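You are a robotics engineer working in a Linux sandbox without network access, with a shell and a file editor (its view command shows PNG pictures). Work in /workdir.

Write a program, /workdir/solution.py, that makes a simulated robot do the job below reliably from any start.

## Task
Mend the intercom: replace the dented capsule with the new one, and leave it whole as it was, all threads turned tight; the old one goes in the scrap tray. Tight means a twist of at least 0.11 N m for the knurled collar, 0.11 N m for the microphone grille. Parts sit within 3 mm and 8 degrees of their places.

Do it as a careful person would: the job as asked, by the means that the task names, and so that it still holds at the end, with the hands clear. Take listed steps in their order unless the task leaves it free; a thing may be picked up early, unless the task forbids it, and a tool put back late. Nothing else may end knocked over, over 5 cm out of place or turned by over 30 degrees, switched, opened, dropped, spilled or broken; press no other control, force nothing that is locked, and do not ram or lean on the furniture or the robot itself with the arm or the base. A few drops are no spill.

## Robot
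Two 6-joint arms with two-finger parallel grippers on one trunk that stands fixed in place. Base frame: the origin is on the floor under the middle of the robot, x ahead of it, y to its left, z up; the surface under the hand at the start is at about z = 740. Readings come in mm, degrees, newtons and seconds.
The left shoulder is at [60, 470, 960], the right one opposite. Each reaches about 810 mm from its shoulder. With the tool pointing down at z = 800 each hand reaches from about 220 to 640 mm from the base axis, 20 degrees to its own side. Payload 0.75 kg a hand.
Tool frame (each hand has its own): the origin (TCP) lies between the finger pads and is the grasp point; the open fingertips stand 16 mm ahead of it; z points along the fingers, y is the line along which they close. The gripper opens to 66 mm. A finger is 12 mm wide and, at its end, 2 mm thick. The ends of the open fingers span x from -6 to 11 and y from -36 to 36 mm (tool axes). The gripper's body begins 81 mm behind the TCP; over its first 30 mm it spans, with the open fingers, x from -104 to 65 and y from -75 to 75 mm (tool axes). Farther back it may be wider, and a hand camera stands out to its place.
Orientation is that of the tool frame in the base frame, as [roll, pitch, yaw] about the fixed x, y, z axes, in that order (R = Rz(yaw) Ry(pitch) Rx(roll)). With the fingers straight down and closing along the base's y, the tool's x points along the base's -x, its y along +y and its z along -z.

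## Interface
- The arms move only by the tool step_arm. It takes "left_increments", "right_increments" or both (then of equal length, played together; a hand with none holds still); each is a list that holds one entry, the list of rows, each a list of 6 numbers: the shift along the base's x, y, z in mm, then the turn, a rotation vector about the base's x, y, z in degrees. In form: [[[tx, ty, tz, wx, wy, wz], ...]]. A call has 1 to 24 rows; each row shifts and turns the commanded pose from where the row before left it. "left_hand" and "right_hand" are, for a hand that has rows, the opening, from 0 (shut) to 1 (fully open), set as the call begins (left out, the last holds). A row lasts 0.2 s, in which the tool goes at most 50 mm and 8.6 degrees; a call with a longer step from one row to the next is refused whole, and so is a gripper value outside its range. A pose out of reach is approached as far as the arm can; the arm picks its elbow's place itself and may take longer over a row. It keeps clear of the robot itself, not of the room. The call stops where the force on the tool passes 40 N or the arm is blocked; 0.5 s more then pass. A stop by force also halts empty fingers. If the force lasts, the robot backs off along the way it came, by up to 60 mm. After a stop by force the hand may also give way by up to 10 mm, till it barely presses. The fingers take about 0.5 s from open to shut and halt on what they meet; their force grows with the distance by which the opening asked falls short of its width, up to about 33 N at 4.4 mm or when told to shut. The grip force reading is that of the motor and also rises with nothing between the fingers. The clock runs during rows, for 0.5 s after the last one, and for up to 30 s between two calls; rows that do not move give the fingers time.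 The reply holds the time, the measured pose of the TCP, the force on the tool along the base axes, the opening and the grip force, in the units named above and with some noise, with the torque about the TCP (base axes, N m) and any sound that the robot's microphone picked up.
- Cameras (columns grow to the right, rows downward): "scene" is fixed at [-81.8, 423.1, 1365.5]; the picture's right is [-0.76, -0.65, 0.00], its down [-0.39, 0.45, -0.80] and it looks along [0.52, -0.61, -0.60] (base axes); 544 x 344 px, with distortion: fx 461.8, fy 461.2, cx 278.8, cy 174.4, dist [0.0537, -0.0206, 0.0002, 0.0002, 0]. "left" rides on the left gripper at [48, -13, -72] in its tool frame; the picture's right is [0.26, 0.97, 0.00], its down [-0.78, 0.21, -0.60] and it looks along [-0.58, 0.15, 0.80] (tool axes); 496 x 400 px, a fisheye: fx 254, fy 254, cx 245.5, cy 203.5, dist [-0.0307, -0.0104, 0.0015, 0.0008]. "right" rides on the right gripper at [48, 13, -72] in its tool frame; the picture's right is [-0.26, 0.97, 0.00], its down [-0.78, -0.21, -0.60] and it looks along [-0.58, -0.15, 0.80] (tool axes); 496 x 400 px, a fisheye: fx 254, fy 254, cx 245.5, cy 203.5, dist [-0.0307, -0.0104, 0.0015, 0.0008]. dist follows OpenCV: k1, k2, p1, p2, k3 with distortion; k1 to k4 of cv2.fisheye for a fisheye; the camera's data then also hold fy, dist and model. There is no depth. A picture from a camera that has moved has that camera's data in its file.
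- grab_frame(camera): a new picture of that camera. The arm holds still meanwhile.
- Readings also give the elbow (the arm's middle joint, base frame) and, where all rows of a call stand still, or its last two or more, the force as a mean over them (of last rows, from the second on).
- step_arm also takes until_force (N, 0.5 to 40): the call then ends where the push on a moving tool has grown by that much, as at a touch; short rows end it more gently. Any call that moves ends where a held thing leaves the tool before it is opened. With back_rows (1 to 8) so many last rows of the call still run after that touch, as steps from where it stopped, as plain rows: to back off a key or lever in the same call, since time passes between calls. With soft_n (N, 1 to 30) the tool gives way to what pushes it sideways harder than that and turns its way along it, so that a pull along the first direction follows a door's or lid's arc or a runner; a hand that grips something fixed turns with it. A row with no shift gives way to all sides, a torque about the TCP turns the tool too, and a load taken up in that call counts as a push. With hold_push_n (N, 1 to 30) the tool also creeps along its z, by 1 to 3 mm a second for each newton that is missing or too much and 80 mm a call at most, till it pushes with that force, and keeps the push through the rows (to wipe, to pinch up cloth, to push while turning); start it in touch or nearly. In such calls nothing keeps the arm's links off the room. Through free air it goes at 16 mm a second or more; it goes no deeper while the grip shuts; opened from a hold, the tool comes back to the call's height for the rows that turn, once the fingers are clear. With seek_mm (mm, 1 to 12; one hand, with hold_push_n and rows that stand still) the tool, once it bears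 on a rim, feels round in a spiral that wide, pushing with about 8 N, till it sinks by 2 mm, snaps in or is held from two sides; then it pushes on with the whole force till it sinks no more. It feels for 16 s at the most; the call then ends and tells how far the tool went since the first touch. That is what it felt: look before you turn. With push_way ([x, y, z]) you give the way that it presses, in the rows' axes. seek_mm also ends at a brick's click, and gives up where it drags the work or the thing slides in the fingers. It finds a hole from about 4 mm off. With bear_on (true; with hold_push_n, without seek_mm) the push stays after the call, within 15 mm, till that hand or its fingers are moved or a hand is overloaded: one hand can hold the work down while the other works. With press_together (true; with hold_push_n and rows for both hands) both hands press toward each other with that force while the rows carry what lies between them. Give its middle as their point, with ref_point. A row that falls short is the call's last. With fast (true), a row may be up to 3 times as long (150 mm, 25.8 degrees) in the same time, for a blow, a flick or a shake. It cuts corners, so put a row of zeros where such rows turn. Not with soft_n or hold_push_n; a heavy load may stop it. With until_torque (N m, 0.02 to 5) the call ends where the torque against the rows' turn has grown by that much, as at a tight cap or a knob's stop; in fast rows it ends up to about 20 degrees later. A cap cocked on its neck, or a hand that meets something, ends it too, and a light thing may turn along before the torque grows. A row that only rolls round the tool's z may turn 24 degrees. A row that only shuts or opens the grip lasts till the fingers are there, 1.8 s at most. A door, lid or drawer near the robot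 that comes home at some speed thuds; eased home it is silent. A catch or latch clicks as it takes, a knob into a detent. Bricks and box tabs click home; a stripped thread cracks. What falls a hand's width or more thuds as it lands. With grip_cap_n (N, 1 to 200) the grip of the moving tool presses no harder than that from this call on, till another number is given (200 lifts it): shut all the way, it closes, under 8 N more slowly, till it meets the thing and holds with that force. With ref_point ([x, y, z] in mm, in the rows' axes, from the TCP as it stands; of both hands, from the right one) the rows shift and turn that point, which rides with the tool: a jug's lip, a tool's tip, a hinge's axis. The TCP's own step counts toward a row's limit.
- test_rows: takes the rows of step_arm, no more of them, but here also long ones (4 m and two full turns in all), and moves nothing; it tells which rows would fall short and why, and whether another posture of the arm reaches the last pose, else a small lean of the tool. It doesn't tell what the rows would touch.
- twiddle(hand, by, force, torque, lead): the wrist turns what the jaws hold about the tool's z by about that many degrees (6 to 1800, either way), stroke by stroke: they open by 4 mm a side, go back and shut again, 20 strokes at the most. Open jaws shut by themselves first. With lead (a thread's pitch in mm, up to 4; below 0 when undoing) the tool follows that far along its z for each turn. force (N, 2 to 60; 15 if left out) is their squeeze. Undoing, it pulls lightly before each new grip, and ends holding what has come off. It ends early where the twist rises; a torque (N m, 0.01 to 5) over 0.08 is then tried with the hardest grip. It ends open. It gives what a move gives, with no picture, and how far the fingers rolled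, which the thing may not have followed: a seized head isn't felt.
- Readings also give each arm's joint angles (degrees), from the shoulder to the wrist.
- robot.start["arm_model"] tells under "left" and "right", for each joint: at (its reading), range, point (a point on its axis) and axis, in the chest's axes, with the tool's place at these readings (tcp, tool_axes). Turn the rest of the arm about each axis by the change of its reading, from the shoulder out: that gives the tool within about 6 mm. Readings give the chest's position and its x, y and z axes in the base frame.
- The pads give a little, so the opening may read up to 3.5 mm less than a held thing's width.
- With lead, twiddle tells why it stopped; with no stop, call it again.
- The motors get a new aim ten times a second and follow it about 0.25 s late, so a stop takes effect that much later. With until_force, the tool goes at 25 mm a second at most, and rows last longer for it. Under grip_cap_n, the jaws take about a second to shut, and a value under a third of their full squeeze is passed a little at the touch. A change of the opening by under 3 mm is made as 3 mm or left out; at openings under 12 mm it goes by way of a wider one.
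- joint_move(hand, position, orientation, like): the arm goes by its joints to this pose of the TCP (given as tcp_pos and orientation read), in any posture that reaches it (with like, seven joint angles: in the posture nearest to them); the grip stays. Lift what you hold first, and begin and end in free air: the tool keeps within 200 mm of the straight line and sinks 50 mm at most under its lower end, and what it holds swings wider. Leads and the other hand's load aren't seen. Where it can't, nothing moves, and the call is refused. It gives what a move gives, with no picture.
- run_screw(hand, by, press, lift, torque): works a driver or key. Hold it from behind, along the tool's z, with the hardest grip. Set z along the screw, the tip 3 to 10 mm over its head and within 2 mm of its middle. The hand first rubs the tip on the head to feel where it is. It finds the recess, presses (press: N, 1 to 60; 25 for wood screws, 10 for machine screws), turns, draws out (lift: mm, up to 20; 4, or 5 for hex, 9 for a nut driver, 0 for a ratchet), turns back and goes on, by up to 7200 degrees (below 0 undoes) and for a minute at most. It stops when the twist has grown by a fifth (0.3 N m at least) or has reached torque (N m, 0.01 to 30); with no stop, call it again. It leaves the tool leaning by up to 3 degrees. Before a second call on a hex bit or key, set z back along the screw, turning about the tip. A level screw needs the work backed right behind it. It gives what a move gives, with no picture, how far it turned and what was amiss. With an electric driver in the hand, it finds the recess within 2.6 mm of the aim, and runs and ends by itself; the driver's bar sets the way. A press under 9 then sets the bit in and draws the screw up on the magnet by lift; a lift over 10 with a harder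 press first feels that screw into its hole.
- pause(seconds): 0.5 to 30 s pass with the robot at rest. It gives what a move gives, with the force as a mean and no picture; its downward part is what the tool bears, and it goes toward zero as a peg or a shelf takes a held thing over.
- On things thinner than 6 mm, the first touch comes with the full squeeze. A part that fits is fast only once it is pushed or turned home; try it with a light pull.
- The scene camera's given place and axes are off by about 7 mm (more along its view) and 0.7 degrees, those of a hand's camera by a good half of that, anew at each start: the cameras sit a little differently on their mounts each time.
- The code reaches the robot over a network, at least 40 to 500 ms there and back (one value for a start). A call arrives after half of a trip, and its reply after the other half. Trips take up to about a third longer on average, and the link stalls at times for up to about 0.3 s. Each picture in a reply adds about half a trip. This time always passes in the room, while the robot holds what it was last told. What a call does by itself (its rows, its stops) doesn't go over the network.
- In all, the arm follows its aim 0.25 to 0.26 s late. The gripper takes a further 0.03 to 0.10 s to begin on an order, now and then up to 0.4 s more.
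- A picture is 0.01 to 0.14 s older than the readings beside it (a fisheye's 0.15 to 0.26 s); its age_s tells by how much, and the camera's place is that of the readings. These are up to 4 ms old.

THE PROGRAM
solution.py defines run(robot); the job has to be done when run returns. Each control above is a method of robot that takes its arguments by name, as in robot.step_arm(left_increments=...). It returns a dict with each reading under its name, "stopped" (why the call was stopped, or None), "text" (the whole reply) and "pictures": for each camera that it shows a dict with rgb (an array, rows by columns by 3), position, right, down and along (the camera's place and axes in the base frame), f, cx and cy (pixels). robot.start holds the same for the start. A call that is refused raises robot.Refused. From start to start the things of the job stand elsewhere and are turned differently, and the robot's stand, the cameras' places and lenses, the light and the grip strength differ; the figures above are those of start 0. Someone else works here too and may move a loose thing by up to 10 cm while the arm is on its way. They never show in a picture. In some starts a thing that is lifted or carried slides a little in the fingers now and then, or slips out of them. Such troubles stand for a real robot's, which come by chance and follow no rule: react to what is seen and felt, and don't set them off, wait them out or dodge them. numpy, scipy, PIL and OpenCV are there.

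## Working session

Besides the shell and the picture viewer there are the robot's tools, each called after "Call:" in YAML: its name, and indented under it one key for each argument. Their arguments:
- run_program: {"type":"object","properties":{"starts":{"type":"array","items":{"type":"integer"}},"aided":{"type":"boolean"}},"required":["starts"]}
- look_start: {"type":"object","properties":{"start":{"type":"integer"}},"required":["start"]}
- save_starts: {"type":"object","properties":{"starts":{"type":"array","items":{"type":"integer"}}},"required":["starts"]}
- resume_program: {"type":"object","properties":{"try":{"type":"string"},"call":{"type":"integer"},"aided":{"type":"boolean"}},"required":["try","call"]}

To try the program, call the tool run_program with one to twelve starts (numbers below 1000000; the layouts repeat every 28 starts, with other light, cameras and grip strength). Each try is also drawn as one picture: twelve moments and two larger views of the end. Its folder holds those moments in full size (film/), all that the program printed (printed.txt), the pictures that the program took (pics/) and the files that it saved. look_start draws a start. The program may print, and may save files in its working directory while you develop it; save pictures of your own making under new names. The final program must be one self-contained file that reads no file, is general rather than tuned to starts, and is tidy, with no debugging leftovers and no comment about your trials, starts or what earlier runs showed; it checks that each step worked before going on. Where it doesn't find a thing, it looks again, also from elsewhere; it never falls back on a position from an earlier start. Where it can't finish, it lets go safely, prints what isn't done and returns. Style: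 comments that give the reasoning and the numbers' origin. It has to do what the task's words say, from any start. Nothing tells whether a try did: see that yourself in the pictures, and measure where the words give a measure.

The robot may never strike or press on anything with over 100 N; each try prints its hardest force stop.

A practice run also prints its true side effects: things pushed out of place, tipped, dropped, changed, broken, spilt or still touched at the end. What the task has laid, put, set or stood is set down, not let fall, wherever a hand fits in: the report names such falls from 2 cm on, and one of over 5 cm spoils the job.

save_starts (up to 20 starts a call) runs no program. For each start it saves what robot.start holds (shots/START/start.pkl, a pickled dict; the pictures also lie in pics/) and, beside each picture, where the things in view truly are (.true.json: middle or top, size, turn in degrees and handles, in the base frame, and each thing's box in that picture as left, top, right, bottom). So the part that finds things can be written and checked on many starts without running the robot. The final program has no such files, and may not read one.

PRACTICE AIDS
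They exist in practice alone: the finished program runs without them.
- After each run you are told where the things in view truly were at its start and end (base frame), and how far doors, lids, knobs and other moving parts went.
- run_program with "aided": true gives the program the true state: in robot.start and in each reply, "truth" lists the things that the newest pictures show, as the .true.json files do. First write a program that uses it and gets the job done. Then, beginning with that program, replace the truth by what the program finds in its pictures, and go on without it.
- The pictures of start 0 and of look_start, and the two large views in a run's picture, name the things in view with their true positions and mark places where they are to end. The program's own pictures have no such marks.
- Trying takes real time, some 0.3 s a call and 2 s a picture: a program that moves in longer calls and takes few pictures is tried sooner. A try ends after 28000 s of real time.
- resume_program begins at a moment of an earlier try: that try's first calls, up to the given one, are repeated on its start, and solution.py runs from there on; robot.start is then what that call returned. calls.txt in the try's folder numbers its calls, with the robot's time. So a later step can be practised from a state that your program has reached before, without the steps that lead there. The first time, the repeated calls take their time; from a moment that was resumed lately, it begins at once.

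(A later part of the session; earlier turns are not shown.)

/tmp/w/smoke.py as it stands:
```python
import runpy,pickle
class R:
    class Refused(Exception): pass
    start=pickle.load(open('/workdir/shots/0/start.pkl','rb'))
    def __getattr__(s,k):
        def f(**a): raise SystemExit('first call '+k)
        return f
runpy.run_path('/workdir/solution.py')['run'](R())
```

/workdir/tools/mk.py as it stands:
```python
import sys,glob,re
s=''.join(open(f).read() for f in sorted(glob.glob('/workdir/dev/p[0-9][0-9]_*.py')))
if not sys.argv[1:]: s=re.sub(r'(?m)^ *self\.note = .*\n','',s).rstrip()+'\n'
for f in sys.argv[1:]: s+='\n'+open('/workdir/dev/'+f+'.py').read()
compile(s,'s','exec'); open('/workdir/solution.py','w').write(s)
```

```bash
cd /workdir; cat dev/p20_shape.py
```

```text
# ---------------------------------------------------------------- round things

class Shape:
    """A turned body. The profile (radius, height in mm) runs from the foot outward and up.

    marks are further circles that show as a line: creases and changes of colour. mouth is the radius
    of a hole in its foot. paint gives, for each colour, some circles on the surface that have it;
    the first colour is the most telling.
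    """

    def __init__(self, profile, marks=(), plain=(), mouth=0., **paint):
        self.profile, self.paint, self.mouth = np.array(profile, float), paint, mouth
        self.marks = np.array([*marks] + [(mouth, 0)] * (mouth > 0), float).reshape(-1, 2)
        self.plain = set(plain)     # corners (2 i) and faces (2 i + 1) whose outline does not show
        self.radius, self.height = self.profile.max(0)
        self.run = np.diff(self.profile, axis=0)        # along each face of the profile, and square to it
        self.out = unit(self.run[:, ::-1] * [1, -1])
        # The section, drawn at 4 px a mm and pared a little, tells what lies inside the body.
        section = np.zeros((int(4 * self.height) + 5, int(4 * self.radius) + 5), np.uint8)
        cv2.fillPoly(section, [np.round(4 * self.profile + [0, 2]).astype(np.int32)], 1)
        self.section = cv2.erode(section, np.ones((3, 3), np.uint8)) > 0

    def holds(self, points):
        h, w = self.section.shape
        u = np.round(4 * np.hypot(points[..., 0], points[..., 1])).astype(int)
        v = np.round(4 * points[..., 2] + 2).astype(int)
        return self.section[np.clip(v, 0, h - 1), np.minimum(u, w - 1)]

    def facing(self, point):
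        """The outward direction of the face nearest to a point (radius, height)."""
        offsets = point - self.profile[:-1]
        share = np.clip((offsets * self.run).sum(1) / (self.run ** 2).sum(1), 0, 1)
        return self.out[np.linalg.norm(offsets - share[:, None] * self.run, axis=1).argmin()]

    def outline(self, eye, spacing):
        """Points and tangents of the lines seen from the eye (own axes), spacing px apart."""
        off, bearing = np.hypot(eye[0], eye[1]) + 1e-9, np.arctan2(eye[1], eye[0])
        run, out, found = self.run, self.out, []

        def step(r, z):
            return spacing * max(np.hypot(off, eye[2] - z), r) / 254

        def circle(r, z):
            a = np.linspace(0, 2 * np.pi, max(int(2 * np.pi * r / step(r, z)), 12), endpoint=False)
            c, s = np.cos(a + bearing), np.sin(a + bearing)
            return np.cos(a), np.c_[r * c, r * s, np.full(len(a), z)], np.c_[-s, c, 0 * a]

        for i, (r, z) in enumerate(self.profile[:-1]):
            before = i - 1 if i or np.allclose(self.profile[0], self.profile[-1]) else None
            convex = before is not None and run[before, 0] * run[i, 1] - run[before, 1] * run[i, 0] > 0
            if r > 0 and convex and 2 * i not in self.plain:
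                cos, points, tangents = circle(r, z)
                faces = [n[0] * (off * cos - r) + n[1] * (eye[2] - z) > 0 for n in (out[before], out[i])]
                rim = faces[0] != faces[1]
                found.append((points[rim], tangents[rim]))
            cos = (r - out[i, 1] * (eye[2] - z) / out[i, 0]) / off if out[i, 0] > 0.05 else 2
            if abs(cos) < 1 and 2 * i + 1 not in self.plain:
                count = int(norm(run[i]) * 0.6 / step(r, z)) + 1
                rz = self.profile[i] + run[i] * (np.arange(count)[:, None] + 0.5) / count
                for a in (bearing + np.arccos(cos), bearing - np.arccos(cos)):
                    lift = np.array([[np.cos(a), np.sin(a), 0], [0, 0, 1]])
                    found.append((rz @ lift, np.tile(unit(run[i]) @ lift, (count, 1))))
        found += [circle(r, z)[1:] for r, z in self.marks] + [(np.zeros((0, 3)),) * 2]
        return np.concatenate([f[0] for f in found]), np.concatenate([f[1] for f in found])


class Body:
    """Shapes stacked on one axis, as (shape, height), with the place of the foot and the axis."""

    def __init__(self, stack, foot, axis=UP):
        self.stack = [(stack, 0.)] if isinstance(stack, Shape) else list(stack)
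        self.foot, self.axis = np.array(foot, float), unit(axis)
        self.profile = np.concatenate([shape.profile + [0, z] for shape, z in self.stack])
        self.radius, self.height = self.profile.max(0)
        self.middle = self.at(self.height / 2)

    def at(self, height):
        return self.foot + self.axis * height

    def moved(self, R, t):
        return Body(self.stack, R @ self.foot + t, R @ self.axis)

    def axes(self):
        return np.array(across(self.axis) + (self.axis,))

    def lowest(self):
        """The height of its lowest point."""
        return self.foot[2] + (self.profile @ [-norm(self.axis[:2]), self.axis[2]]).min()

    def hides(self, points, eye):
        """Which of the points have this body between them and the eye."""
        axes = self.axes()
        points, eye = (points - self.foot) @ axes.T, (eye - self.foot) @ axes.T
        reach = np.r_[np.arange(0.8, 12, 0.8), np.arange(12, 150, 2.5)]
        way = points[:, None] + unit(eye - points)[:, None] * reach[None, :, None]
        return np.any([shape.holds(way - UP * z).any(1) for shape, z in self.stack], 0)

    def visible(self, view, points, others):
        seen = view.shows(view.project(points))
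        for body in (self,) + tuple(others):
            seen[seen] = ~body.hides(points[seen], view.t)
        return seen

    def coat(self, view, others=()):
        """Its visible patches of paint, as (colour, points), but for faces that are seen edge on or that glare."""
        a = np.linspace(0, 2 * np.pi, 16, endpoint=False)
        circle, patches = np.c_[np.cos(a), np.sin(a)] @ self.axes()[:2], []
        for shape, base in self.stack:
            for colour, circles in shape.paint.items():
                points = np.concatenate([self.at(base + z) + r * circle for r, z in circles])
                normals = np.concatenate([r * circle + z * self.axis for r, z in map(shape.facing, circles)])
                glare = view.sample(view.project(points))[:, 1] > 240
                points = points[((unit(view.t - points) * normals).sum(1) > 0.2) & ~glare]
                patches.append((colour, points[self.visible(view, points, others)]))
        return [(colour, points) for colour, points in patches if len(points) > 2]

    def outline(self, view, others=(), spacing=2.5):
        """The visible lines: points, their pixels, and their normals in the picture."""
        axes = self.axes()
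        eye = axes @ (view.t - self.foot)
        found = [shape.outline(eye - UP * z, spacing) for shape, z in self.stack]
        points = np.concatenate([f[0] + UP * z for f, (_, z) in zip(found, self.stack)]) @ axes + self.foot
        tangents = np.concatenate([f[1] for f in found]) @ axes
        seen = self.visible(view, points, others)
        points, pixels = points[seen], view.project(points[seen])
        return points, pixels, unit(view.project(points + 0.1 * tangents[seen]) - pixels)[:, ::-1] * [1, -1]


def painted(view, coat, move=lambda points: points):
    """How well the picture has the colours of a coat, from 0 to 1."""
    shares = [view.sample(view.project(move(points)), view.likeness(colour)).mean(-1) for colour, points in coat]
    return np.average(shares, 0, [len(points) ** 0.5 for _, points in coat]) if shares else 0.


def fit(view, body, shift=10., tilt=3., others=(), reaches=(5, 3, 2, 1.5)):
    """Moves the body till its outline lies on the edges in the picture.

    shift (mm) and tilt (degrees, about each axis) tell how far it may be from where it is given;
    each is one number or three. The answer carries `support`, the share of its outline that met an
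    edge, and `match`, the geometric mean of that and of how well the colours agree.
    """
    prior = 1 / np.r_[shift * np.ones(3), tilt * np.ones(3)] ** 2
    total, now, support = np.zeros(6), Body(body.stack, body.foot, body.axis), 0.
    for reach in reaches:
        points, pixels, normals = now.outline(view, others)
        if len(points) < 15:
            support = 0.
            break
        gap, contrast = view.edges(pixels, normals, reach)
        moves = list(np.eye(3)) + [np.cross(a, points - now.middle) * np.pi / 180 for a in np.eye(3)]
        A = np.stack([((view.project(points + 0.05 * m) - pixels) * normals).sum(1) / 0.05 for m in moves], 1)
        weight, change = np.clip((contrast - 0.025) / 0.15, 0, 1), np.zeros(6)
        for scale in np.geomspace(0.6 * reach, 0.25 * reach, 6):
            # Neighbouring points share their errors, so each counts as good to about 1 px only.
            w = weight / (1 + ((gap - A @ change) / scale) ** 2) ** 2
            change = np.linalg.solve(A.T @ (A * w[:, None]) + np.diag(prior), A.T @ (w * gap) - prior * total)
        total += change
        axis = turn(change[3:]) @ now.axis
        now = Body(body.stack, now.middle + change[:3] - axis * body.height / 2, axis)
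        support = float(np.mean((np.abs(gap - A @ change) < 0.7) & (weight > 0.1)))
    now.support, now.match = support, float(np.sqrt(support * painted(view, now.coat(view, others))))
    return now


def slide(view, body, spans, others=(), keep=3):
    """Tries the body at all sums of some shifts, each given as (step, steps to either side).

    Gives the best few that lie apart, as (score, body).
    """
    points, _, normals = body.outline(view, others, 4)
    if len(points) < 8:
        return [(0., body)]
    points, normals = (a[::len(points) // 120 + 1] for a in (points, normals))
    counts = np.stack(np.meshgrid(*[np.arange(-n, n + 1) for _, n in spans]), -1).reshape(-1, 1, len(spans))
    shifts = counts @ np.array([step for step, _ in spans], float)
    pixels = view.project(points + shifts)
    score = view.response(pixels, normals).mean(1) + 0.5 * painted(view, body.coat(view, others), shifts.__add__)
    best = []
    for _ in range(keep):
        i = score.argmax()
        best.append((score[i], Body(body.stack, body.foot + shifts[i, 0], body.axis)))
        score[np.linalg.norm(pixels[:, ::8] - pixels[i, ::8], axis=2).mean(1) < 3] = -1
    return best


def search(view, body, radius, depth=0., shift=10., tilt=3., others=(), plane=UP):
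    """Like fit, for a body that may be radius mm away in a plane (given by its normal) and depth mm along the sight.

    The depth should be short, since a rim that is near looks much like a wider one farther off.
    """
    sight = body.middle - view.t
    pace = 1.3 * norm(sight) / view.f[0]
    spans = [(pace * a, int(np.ceil(radius / pace))) for a in across(plane)]
    spans.append((0.03 * sight, int(np.ceil(depth / (0.03 * norm(sight))))))
    tries = [fit(view, b, shift, tilt, others, (3, 2, 1.5)) for _, b in slide(view, body, spans, others)]
    return max(tries, key=lambda b: b.support + b.match)


def gaping(view, body):
    """The contrast round the mouth of a body that seems to stand on its head: over 0.1 if it does, else 0."""
    a = np.linspace(0, 2 * np.pi, 32, endpoint=False)
    circle = np.c_[np.cos(a), np.sin(a)] @ body.axes()[:2] * body.stack[0][0].mouth
    pixels = view.project(body.foot + circle)
    contrast = view.edges(pixels, unit(view.project(body.foot + 1.01 * circle) - pixels), 1.5, 1)[1]
    return float(np.percentile(contrast, 35))


def resting(stack, table):
    """The ways in which a body can rest on the table: upright, on its head, and on its side. A ring has no head."""
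    def laid(axis):
        return Body(stack, UP * (table - Body(stack, 0 * UP, axis).lowest()), axis)

    ends = [UP] if laid(UP).height < laid(UP).radius / 2 else [UP, -UP]
    side = min((turn([0, t, 0]) @ UP for t in range(80, 110)), key=lambda axis: laid(axis).middle[2])
    return [laid(axis) for axis in ends + [turn(UP * yaw) @ side for yaw in range(0, 360, 20)]]


def find(view, stack, table, allowed, others=(), high=6.):
    """Looks for a body on the table, or so high over it, starting from the patches of its colours; best fit first."""
    poses, tries, seeds = resting(stack, table), [], []
    size = view.f[0] * poses[0].radius / (view.t[2] - table)        # px, roughly
    for colour in list(poses[0].stack[0][0].paint)[:2]:
        patch = cv2.GaussianBlur(view.likeness(colour), (0, 0), 0.3 * size)
        rows, columns = np.nonzero((patch == ndimage.maximum_filter(patch, int(2 * size))) & (patch > 0.08))
        pixels = np.c_[columns, rows][np.argsort(-patch[rows, columns])]
        pixels = pixels[view.rays(pixels)[:, 2] < -0.5]
        seeds += [pixel for pixel in pixels if allowed(view.on_plane(pixel, poses[0].middle))][:4]
    for pixel in seeds:
        for pose in poses:
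            body = pose.moved(np.eye(3), view.on_plane(pixel, pose.middle) - pose.middle)
            pace = 2 * norm(body.middle - view.t) / view.f[0]
            steps = int(0.6 * max(body.radius, body.height) / pace) + 1
            tries += slide(view, body, [(pace * a, steps) for a in np.eye(3)[:2]], others, 1)
    tries.sort(key=lambda t: -t[0])
    found = [search(view, body, 3, 8, 10, (2, 2, 10), others)
             for way in (1, 0, -1) for _, body in [t for t in tries if round(t[1].axis[2]) == way][:3]]
    for body in found:
        gap = body.lowest() - table
        body.match -= 0.015 * max(-gap - 8, gap - high, 0)      # it must not float
        # Head and foot have much the same outline. A mouth tells them apart; else upright is likelier.
        if body.axis[2] < -0.5:
            body.match += -0.05 if not body.stack[0][0].mouth else 0.2 if gaping(view, body) > 0.05 else -0.2
    return sorted(found, key=lambda body: -body.match)
```

```bash
cd /workdir; du -sh runs; du -sc runs/075* | tail -1; for d in runs/0[0-5]*_start* runs/06[0-5]_start*; do rm -rf $d/pics $d/film $d/*.view; done; du -sh runs; df -h /workdir | tail -1; python3 tools/mk.py; python3 tools/tidy.py; cd /tmp/w; python3 smoke.py; grep -n "note\|truth\|open(" /workdir/solution.py; md5sum /workdir/solution.py
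```

```text
67G	runs
7379024	total
60G	runs
/dev/vda        252G   62G   20G  76% /
1986 lines; over 120: 0 over 125: []
d81e33e1edb9ea9b41ae17e5ff445dda  /workdir/solution.pyfirst call joint_move
```

Call:
run_program:
  starts: [200,201,202,203,204,205,206,207,208,209,210,211]

```text
start 200: the program ran to its end; ended at 1138 s after 861 calls; force stops 0; side effects: none; picture: runs/076_start200/film.png
truly, at the start (base frame, mm): intercom microphone middle [388.0, -207.0, 778.0], turned -109.0 degrees; new capsule middle [372.0, -431.0, 752.0], turned 176.0 degrees; microphone grille middle [388.0, -207.0, 831.0], turned -109.0 degrees; scrap tray top [414.0, 4.0, 744.0], turned -117.0 degrees; scrap tray middle [414.0, 4.0, 751.0], turned -117.0 degrees; capsule board middle [402.0, -359.0, 748.0], turned -99.0 degrees; intercom leaflet middle [621.0, -125.0, 873.0], turned -85.0 degrees; t-shirt middle [548.0, 305.0, 751.0], its own corners (two of the hem, then the upper outer ends) [[705.0, 351.0, 749.0], [705.0, 259.0, 750.0], [603.0, 205.0, 750.0], [603.0, 406.0, 750.0]], the middle of its top edge [731.0, 305.0, 742.0], 29% lying open
truly, at the end (base frame, mm): intercom microphone middle [387.0, -208.0, 778.0], turned -110.0 degrees; new capsule middle [387.0, -208.0, 825.0], turned -160.0 degrees; microphone grille middle [387.0, -208.0, 831.0], turned -27.0 degrees; dented capsule middle [418.0, 5.0, 759.0], turned -94.0 degrees; scrap tray top [414.0, 4.0, 744.0], turned -117.0 degrees; scrap tray middle [414.0, 4.0, 751.0], turned -117.0 degrees; intercom leaflet middle [621.0, -125.0, 873.0], turned -85.0 degrees; t-shirt middle [548.0, 305.0, 751.0], its own corners (two of the hem, then the upper outer ends) [[705.0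, 351.0, 749.0], [705.0, 259.0, 750.0], [603.0, 205.0, 750.0], [603.0, 406.0, 750.0]], the middle of its top edge [731.0, 305.0, 742.0], 29% lying open; capsule board middle [402.0, -359.0, 748.0], turned -99.0 degrees
The intercom is mended.

start 201: the program ran to its end; ended at 1453 s after 1105 calls; force stops 0; side effects: none; picture: runs/076_start201/film.png
truly, at the start (base frame, mm): intercom microphone middle [362.0, -67.0, 778.0], turned -66.0 degrees; new capsule middle [533.0, -323.0, 752.0], turned 55.0 degrees; microphone grille middle [362.0, -67.0, 831.0], turned -66.0 degrees; scrap tray top [428.0, 132.0, 744.0], turned -100.0 degrees; scrap tray middle [428.0, 132.0, 751.0], turned -100.0 degrees; capsule board middle [458.0, -310.0, 748.0], turned -95.0 degrees; intercom leaflet middle [647.0, -157.0, 873.0], turned -91.0 degrees
truly, at the end (base frame, mm): intercom microphone middle [360.0, -68.0, 778.0], turned -64.0 degrees; microphone grille middle [360.0, -68.0, 831.0], turned -7.0 degrees; dented capsule middle [428.0, 135.0, 759.0], turned 30.0 degrees; scrap tray top [428.0, 132.0, 744.0], turned -100.0 degrees; scrap tray middle [428.0, 132.0, 751.0], turned -100.0 degrees; t-shirt middle [598.0, 355.0, 751.0], its own corners (two of the hem, then the upper outer ends) [[755.0, 400.0, 749.0], [755.0, 308.0, 750.0], [653.0, 255.0, 750.0], [653.0, 456.0, 750.0]], the middle of its top edge [781.0, 355.0, 742.0], 29% lying open; intercom leaflet middle [647.0, -157.0, 873.0], turned -91.0 degrees; capsule board middle [458.0, -310.0, 748.0], turned -95.0 degrees
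The intercom is mended.

start 202: the program ran to its end; ended at 1653 s after 1042 calls; force stops 0; side effects: none; picture: runs/076_start202/film.png
truly, at the start (base frame, mm): intercom microphone middle [334.0, -69.0, 778.0], turned -96.0 degrees; new capsule middle [375.0, -189.0, 752.0], turned 1.0 degrees; microphone grille middle [334.0, -69.0, 831.0], turned -96.0 degrees; scrap tray top [371.0, 122.0, 744.0], turned -83.0 degrees; scrap tray middle [371.0, 122.0, 751.0], turned -83.0 degrees; capsule board middle [397.0, -263.0, 748.0], turned -79.0 degrees; intercom leaflet middle [614.0, -12.0, 873.0], turned -99.0 degrees; t-shirt middle [548.0, 405.0, 751.0], its own corners (two of the hem, then the upper outer ends) [[705.0, 450.0, 749.0], [705.0, 358.0, 750.0], [603.0, 305.0, 750.0], [603.0, 506.0, 750.0]], the middle of its top edge [731.0, 405.0, 742.0], 29% lying open
truly, at the end (base frame, mm): intercom microphone middle [333.0, -72.0, 778.0], turned -97.0 degrees; new capsule middle [333.0, -72.0, 825.0], turned 71.0 degrees; microphone grille middle [333.0, -72.0, 831.0], turned -23.0 degrees; dented capsule middle [369.0, 105.0, 756.0], turned 41.0 degrees; scrap tray top [372.0, 123.0, 744.0], turned -83.0 degrees; scrap tray middle [372.0, 123.0, 751.0], turned -83.0 degrees; intercom leaflet middle [614.0, -12.0, 873.0], turned -99.0 degrees; capsule board middle [397.0, -263.0, 748.0], turned -79.0 degrees; t-shirt middle [548.0, 405.0, 751.0], its own corners (two of the hem, then the upper outer ends) [[705.0, 450.0, 749.0], [705.0, 358.0, 750.0], [603.0, 305.0, 750.0], [603.0, 506.0, 750.0]], the middle of its top edge [731.0, 405.0, 742.0], 29% lying open
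The intercom is mended.

start 203: the program ran to its end; ended at 1164 s after 832 calls; force stops 0; side effects: none; picture: runs/076_start203/film.png
truly, at the start (base frame, mm): intercom microphone middle [272.0, -240.0, 778.0], turned -37.0 degrees; new capsule middle [396.0, -342.0, 763.0], turned -15.0 degrees; microphone grille middle [272.0, -240.0, 831.0], turned -37.0 degrees; scrap tray top [376.0, -3.0, 744.0], turned -93.0 degrees; scrap tray middle [376.0, -3.0, 751.0], turned -93.0 degrees; intercom leaflet middle [613.0, -151.0, 873.0], turned -95.0 degrees; capsule board middle [426.0, -342.0, 748.0], turned -87.0 degrees; t-shirt middle [548.0, 305.0, 751.0], its own corners (two of the hem, then the upper outer ends) [[705.0, 351.0, 749.0], [705.0, 259.0, 750.0], [603.0, 205.0, 750.0], [603.0, 406.0, 750.0]], the middle of its top edge [731.0, 305.0, 742.0], 29% lying open
truly, at the end (base frame, mm): intercom microphone middle [268.0, -244.0, 778.0], turned -36.0 degrees; new capsule middle [268.0, -244.0, 825.0], turned 5.0 degrees; microphone grille middle [268.0, -244.0, 831.0], turned 35.0 degrees; dented capsule middle [376.0, -8.0, 759.0], turned -20.0 degrees; scrap tray top [376.0, -3.0, 744.0], turned -93.0 degrees; scrap tray middle [376.0, -3.0, 751.0], turned -93.0 degrees; intercom leaflet middle [613.0, -151.0, 873.0], turned -95.0 degrees; capsule board middle [426.0, -342.0, 748.0], turned -87.0 degrees; t-shirt middle [548.0, 305.0, 751.0], its own corners (two of the hem, then the upper outer ends) [[705.0, 351.0, 749.0], [705.0, 259.0, 750.0], [603.0, 205.0, 750.0], [603.0, 406.0, 750.0]], the middle of its top edge [731.0, 305.0, 742.0], 29% lying open
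The intercom is mended.

start 204: the program ran to its end; ended at 1783 s after 1047 calls; force stops 0; side effects: none; picture: runs/076_start204/film.png
truly, at the start (base frame, mm): intercom microphone middle [270.0, -243.0, 778.0], turned -114.0 degrees; new capsule middle [391.0, -269.0, 763.0], turned -179.0 degrees; microphone grille middle [270.0, -243.0, 831.0], turned -114.0 degrees; scrap tray top [380.0, 96.0, 744.0], turned -109.0 degrees; capsule board middle [418.0, -299.0, 748.0], turned -87.0 degrees; t-shirt middle [548.0, 355.0, 751.0], its own corners (two of the hem, then the upper outer ends) [[705.0, 400.0, 749.0], [705.0, 308.0, 750.0], [603.0, 255.0, 750.0], [603.0, 456.0, 750.0]], the middle of its top edge [731.0, 355.0, 742.0], 29% lying open
truly, at the end (base frame, mm): intercom microphone middle [269.0, -257.0, 778.0], turned -124.0 degrees; microphone grille middle [269.0, -257.0, 831.0], turned -23.0 degrees; dented capsule middle [379.0, 90.0, 759.0], turned -96.0 degrees; scrap tray top [380.0, 96.0, 744.0], turned -109.0 degrees; scrap tray middle [380.0, 96.0, 751.0], turned -109.0 degrees; intercom leaflet middle [626.0, -51.0, 873.0], turned -101.0 degrees; t-shirt middle [548.0, 355.0, 751.0], its own corners (two of the hem, then the upper outer ends) [[705.0, 400.0, 749.0], [705.0, 308.0, 750.0], [603.0, 255.0, 750.0], [603.0, 456.0, 750.0]], the middle of its top edge [731.0, 355.0, 742.0], 29% lying open; capsule board middle [418.0, -299.0, 748.0], turned -87.0 degrees
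Trying again, since the new capsule has shifted in the fingers.
Trying again, since the grille is not where it was.
The intercom is mended.

start 205: the program ran to its end; ended at 1182 s after 884 calls; force stops 0; side effects: none; picture: runs/076_start205/film.png
truly, at the start (base frame, mm): intercom microphone middle [382.0, -130.0, 778.0], turned -64.0 degrees; new capsule middle [387.0, -344.0, 752.0], turned 82.0 degrees; microphone grille middle [382.0, -130.0, 831.0], turned -64.0 degrees; scrap tray top [462.0, 66.0, 744.0], turned -89.0 degrees; scrap tray middle [462.0, 66.0, 751.0], turned -89.0 degrees; capsule board middle [460.0, -360.0, 748.0], turned -90.0 degrees; intercom leaflet middle [661.0, -214.0, 873.0], turned -95.0 degrees
truly, at the end (base frame, mm): intercom microphone middle [381.0, -132.0, 778.0], turned -68.0 degrees; new capsule middle [381.0, -132.0, 825.0], turned -66.0 degrees; microphone grille middle [381.0, -132.0, 831.0], turned 32.0 degrees; dented capsule middle [452.0, 47.0, 756.0], turned -2.0 degrees; scrap tray top [463.0, 68.0, 744.0], turned -89.0 degrees; scrap tray middle [463.0, 68.0, 751.0], turned -89.0 degrees; intercom leaflet middle [661.0, -214.0, 873.0], turned -95.0 degrees; t-shirt middle [598.0, 305.0, 751.0], its own corners (two of the hem, then the upper outer ends) [[755.0, 351.0, 749.0], [755.0, 259.0, 750.0], [653.0, 205.0, 750.0], [653.0, 406.0, 750.0]], the middle of its top edge [781.0, 305.0, 742.0], 29% lying open; capsule board middle [460.0, -360.0, 748.0], turned -90.0 degrees
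The intercom is mended.

start 206: the program ran to its end; ended at 1241 s after 887 calls; force stops 0; side effects: none; picture: runs/076_start206/film.png
truly, at the start (base frame, mm): intercom microphone middle [431.0, -144.0, 778.0], turned -137.0 degrees; new capsule middle [450.0, -328.0, 763.0], turned 128.0 degrees; microphone grille middle [431.0, -144.0, 831.0], turned -137.0 degrees; scrap tray top [430.0, 51.0, 744.0], turned -76.0 degrees; scrap tray middle [430.0, 51.0, 751.0], turned -76.0 degrees; capsule board middle [447.0, -300.0, 748.0], turned -70.0 degrees; intercom leaflet middle [661.0, -96.0, 873.0], turned -81.0 degrees
truly, at the end (base frame, mm): intercom microphone middle [431.0, -145.0, 778.0], turned -136.0 degrees; new capsule middle [431.0, -145.0, 825.0], turned 148.0 degrees; microphone grille middle [431.0, -145.0, 831.0], turned -72.0 degrees; dented capsule middle [429.0, 58.0, 759.0], turned -125.0 degrees; scrap tray top [430.0, 51.0, 744.0], turned -76.0 degrees; scrap tray middle [430.0, 51.0, 751.0], turned -76.0 degrees; intercom leaflet middle [661.0, -96.0, 873.0], turned -81.0 degrees; capsule board middle [447.0, -300.0, 748.0], turned -70.0 degrees; t-shirt middle [598.0, 355.0, 751.0], its own corners (two of the hem, then the upper outer ends) [[755.0, 400.0, 749.0], [755.0, 308.0, 750.0], [653.0, 255.0, 750.0], [653.0, 456.0, 750.0]], the middle of its top edge [781.0, 355.0, 742.0], 29% lying open
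The intercom is mended.

start 207: the program ran to its end; ended at 1300 s after 885 calls; force stops 0; side effects: none; picture: runs/076_start207/film.png
truly, at the start (base frame, mm): intercom microphone middle [276.0, -140.0, 778.0], turned -60.0 degrees; new capsule middle [381.0, -263.0, 763.0], turned -107.0 degrees; microphone grille middle [276.0, -140.0, 831.0], turned -60.0 degrees; scrap tray top [396.0, 146.0, 744.0], turned -69.0 degrees; scrap tray middle [396.0, 146.0, 751.0], turned -69.0 degrees; capsule board middle [413.0, -268.0, 748.0], turned -92.0 degrees; intercom leaflet middle [627.0, -123.0, 873.0], turned -89.0 degrees
truly, at the end (base frame, mm): intercom microphone middle [275.0, -144.0, 778.0], turned -60.0 degrees; microphone grille middle [275.0, -144.0, 831.0], turned 11.0 degrees; dented capsule middle [396.0, 148.0, 759.0], turned 12.0 degrees; scrap tray top [396.0, 146.0, 744.0], turned -69.0 degrees; scrap tray middle [396.0, 146.0, 751.0], turned -69.0 degrees; t-shirt middle [548.0, 405.0, 751.0], its own corners (two of the hem, then the upper outer ends) [[705.0, 450.0, 749.0], [705.0, 358.0, 750.0], [603.0, 305.0, 750.0], [603.0, 506.0, 750.0]], the middle of its top edge [731.0, 405.0, 742.0], 29% lying open; intercom leaflet middle [627.0, -123.0, 873.0], turned -89.0 degrees; capsule board middle [413.0, -268.0, 748.0], turned -92.0 degrees
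The intercom is mended.

start 208: the program ran to its end; ended at 1281 s after 905 calls; force stops 0; side effects: none; picture: runs/076_start208/film.png
truly, at the start (base frame, mm): intercom microphone middle [340.0, -56.0, 778.0], turned -65.0 degrees; new capsule middle [333.0, -243.0, 752.0], turned -36.0 degrees; microphone grille middle [340.0, -56.0, 831.0], turned -65.0 degrees; scrap tray top [559.0, 3.0, 744.0], turned -162.0 degrees; capsule board middle [269.0, -284.0, 748.0], turned -128.0 degrees; scrap tray middle [559.0, 3.0, 751.0], turned -162.0 degrees
truly, at the end (base frame, mm): intercom microphone middle [332.0, -53.0, 778.0], turned -62.0 degrees; new capsule middle [332.0, -53.0, 825.0], turned -121.0 degrees; microphone grille middle [332.0, -53.0, 831.0], turned -19.0 degrees; dented capsule middle [531.0, -16.0, 756.0], turned -46.0 degrees; scrap tray top [558.0, 3.0, 744.0], turned -162.0 degrees; scrap tray middle [558.0, 3.0, 751.0], turned -162.0 degrees; intercom leaflet middle [624.0, -246.0, 873.0], turned -139.0 degrees; t-shirt middle [851.0, 76.0, 751.0], its own corners (two of the hem, then the upper outer ends) [[994.0, -3.0, 749.0], [929.0, -68.0, 750.0], [819.0, -34.0, 750.0], [961.0, 108.0, 750.0]], the middle of its top edge [980.0, -54.0, 742.0], 29% lying open; capsule board middle [269.0, -284.0, 748.0], turned -128.0 degrees
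The intercom is mended.

start 209: the program ran to its end; ended at 1621 s after 1181 calls; force stops 0; side effects: none; picture: runs/076_start209/film.png
truly, at the start (base frame, mm): intercom microphone middle [337.0, -92.0, 778.0], turned -102.0 degrees; new capsule middle [520.0, -207.0, 752.0], turned -60.0 degrees; microphone grille middle [337.0, -92.0, 831.0], turned -102.0 degrees; scrap tray top [468.0, 167.0, 744.0], turned -62.0 degrees; scrap tray middle [468.0, 167.0, 751.0], turned -62.0 degrees; capsule board middle [444.0, -246.0, 748.0], turned -89.0 degrees
truly, at the end (base frame, mm): intercom microphone middle [337.0, -97.0, 778.0], turned -103.0 degrees; microphone grille middle [337.0, -97.0, 831.0], turned -69.0 degrees; dented capsule middle [466.0, 171.0, 759.0], turned -144.0 degrees; scrap tray top [468.0, 167.0, 744.0], turned -62.0 degrees; scrap tray middle [468.0, 167.0, 751.0], turned -62.0 degrees; intercom leaflet middle [677.0, -54.0, 873.0], turned -96.0 degrees; t-shirt middle [598.0, 405.0, 751.0], its own corners (two of the hem, then the upper outer ends) [[755.0, 451.0, 749.0], [755.0, 359.0, 750.0], [653.0, 305.0, 750.0], [653.0, 506.0, 750.0]], the middle of its top edge [781.0, 405.0, 742.0], 29% lying open; capsule board middle [444.0, -246.0, 748.0], turned -89.0 degrees
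The intercom is mended.

start 210: the program ran to its end; ended at 1145 s after 816 calls; force stops 0; side effects: none; picture: runs/076_start210/film.png
truly, at the start (base frame, mm): intercom microphone middle [368.0, -101.0, 778.0], turned -124.0 degrees; new capsule middle [444.0, -293.0, 763.0], turned -173.0 degrees; microphone grille middle [368.0, -101.0, 831.0], turned -124.0 degrees; scrap tray top [417.0, 85.0, 744.0], turned -95.0 degrees; scrap tray middle [417.0, 85.0, 751.0], turned -95.0 degrees; capsule board middle [409.0, -314.0, 748.0], turned -81.0 degrees; intercom leaflet middle [616.0, -67.0, 873.0], turned -99.0 degrees; t-shirt middle [548.0, 355.0, 751.0], its own corners (two of the hem, then the upper outer ends) [[705.0, 400.0, 749.0], [705.0, 308.0, 750.0], [603.0, 255.0, 750.0], [603.0, 456.0, 750.0]], the middle of its top edge [731.0, 355.0, 742.0], 29% lying open
truly, at the end (base frame, mm): intercom microphone middle [366.0, -106.0, 778.0], turned -125.0 degrees; new capsule middle [366.0, -106.0, 825.0], turned 153.0 degrees; microphone grille middle [366.0, -106.0, 831.0], turned -54.0 degrees; dented capsule middle [411.0, 61.0, 756.0], turned 170.0 degrees; scrap tray top [417.0, 86.0, 744.0], turned -95.0 degrees; scrap tray middle [417.0, 86.0, 751.0], turned -95.0 degrees; intercom leaflet middle [616.0, -67.0, 873.0], turned -99.0 degrees; t-shirt middle [548.0, 355.0, 751.0], its own corners (two of the hem, then the upper outer ends) [[705.0, 400.0, 749.0], [705.0, 308.0, 750.0], [603.0, 255.0, 750.0], [603.0, 456.0, 750.0]], the middle of its top edge [731.0, 355.0, 742.0], 29% lying open; capsule board middle [408.0, -315.0, 748.0], turned -81.0 degrees
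The intercom is mended.

start 211: the program ran to its end; ended at 1660 s after 1068 calls; force stops 0; side effects: none; picture: runs/076_start211/film.png
truly, at the start (base frame, mm): intercom microphone middle [345.0, -91.0, 778.0], turned -41.0 degrees; new capsule middle [384.0, -234.0, 752.0], turned -111.0 degrees; microphone grille middle [345.0, -91.0, 831.0], turned -41.0 degrees; scrap tray top [448.0, 155.0, 744.0], turned -119.0 degrees; capsule board middle [458.0, -250.0, 748.0], turned -83.0 degrees; scrap tray middle [448.0, 155.0, 751.0], turned -119.0 degrees; intercom leaflet middle [662.0, -98.0, 873.0], turned -95.0 degrees
truly, at the end (base frame, mm): intercom microphone middle [342.0, -93.0, 778.0], turned -38.0 degrees; microphone grille middle [342.0, -93.0, 831.0], turned 48.0 degrees; dented capsule middle [451.0, 156.0, 759.0], turned -30.0 degrees; scrap tray top [448.0, 155.0, 744.0], turned -119.0 degrees; scrap tray middle [448.0, 155.0, 751.0], turned -119.0 degrees; intercom leaflet middle [662.0, -98.0, 873.0], turned -95.0 degrees; t-shirt middle [598.0, 405.0, 751.0], its own corners (two of the hem, then the upper outer ends) [[755.0, 451.0, 749.0], [755.0, 359.0, 750.0], [653.0, 305.0, 750.0], [653.0, 506.0, 750.0]], the middle of its top edge [781.0, 405.0, 742.0], 29% lying open; capsule board middle [458.0, -250.0, 748.0], turned -83.0 degrees
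Trying again, since the new capsule is not where it was.
The intercom is mended.
```

View /workdir/runs/076_start204/film.png

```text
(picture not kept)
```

```bash
cd /workdir; cp solution.py /workdir/final_076.py; du -sh runs/0{66,67,68,69,70,71,72,74,75,76}_start* 2>/dev/null | awk '{print $1}' | tr '\n' ' '; du -sh runs/076_start200/*; du -sh runs/075_start117/* | sort -h | tail -4; ls runs/076_start200/pics | tail -3; tail -3 runs/076_start200/calls.txt
```

```text
609M 363M 593M 579M 565M 594M 592M 460M 633M 580M 587M 582M 594M 607M 489M 594M 73M 582M 634M 612M 610M 592M 594M 583M 593M 590M 583M 566M 637M 596M 594M 589M 589M 601M 695M 592M 614M 619M 599M 602M 624M 72M 579M 586M 581M 591M 600M 576M 580M 592M 589M 580M 576M 582M 595M 688M 581M 631M 577M 597M 636M 629M 599M 106M 598M 578M 608M 593M 598M 603M 610M 591M 580M 603M 606M 596M 608M 615M 35M 38M 35M 36M 42M 35M 28M 44M 34M 41M 35M 44M 20K	runs/076_start200/calls.txt
3.2M	runs/076_start200/film
1.3M	runs/076_start200/film.png
31M	runs/076_start200/pics
4.0K	runs/076_start200/printed.txt
104K	runs/076_start200/solution.py
36M	runs/075_start117/step6_415.pkl
36M	runs/075_start117/step7_455.pkl
36M	runs/075_start117/step8_521.pkl
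36M	runs/075_start117/step9_579.pkl
897_right.png
917_right.json
917_right.png
859 1131.2 s grab_frame
860 1133.5 s step_arm
861 1137.8 s step_arm
```

```bash
cd /workdir; find runs -name 'step*.pkl' ! -name 'step1_*' ! -path 'runs/075*' -delete; find runs -path 'runs/0[0-5]*' -name '*.pkl' -delete; du -sh runs; df -h /workdir | tail -1
python3 tools/mk.py dbg go; cd /tmp/w; python3 smoke.py
```

```text
20G	runs
/dev/vda        252G   21G   61G  26% /first call joint_move
```

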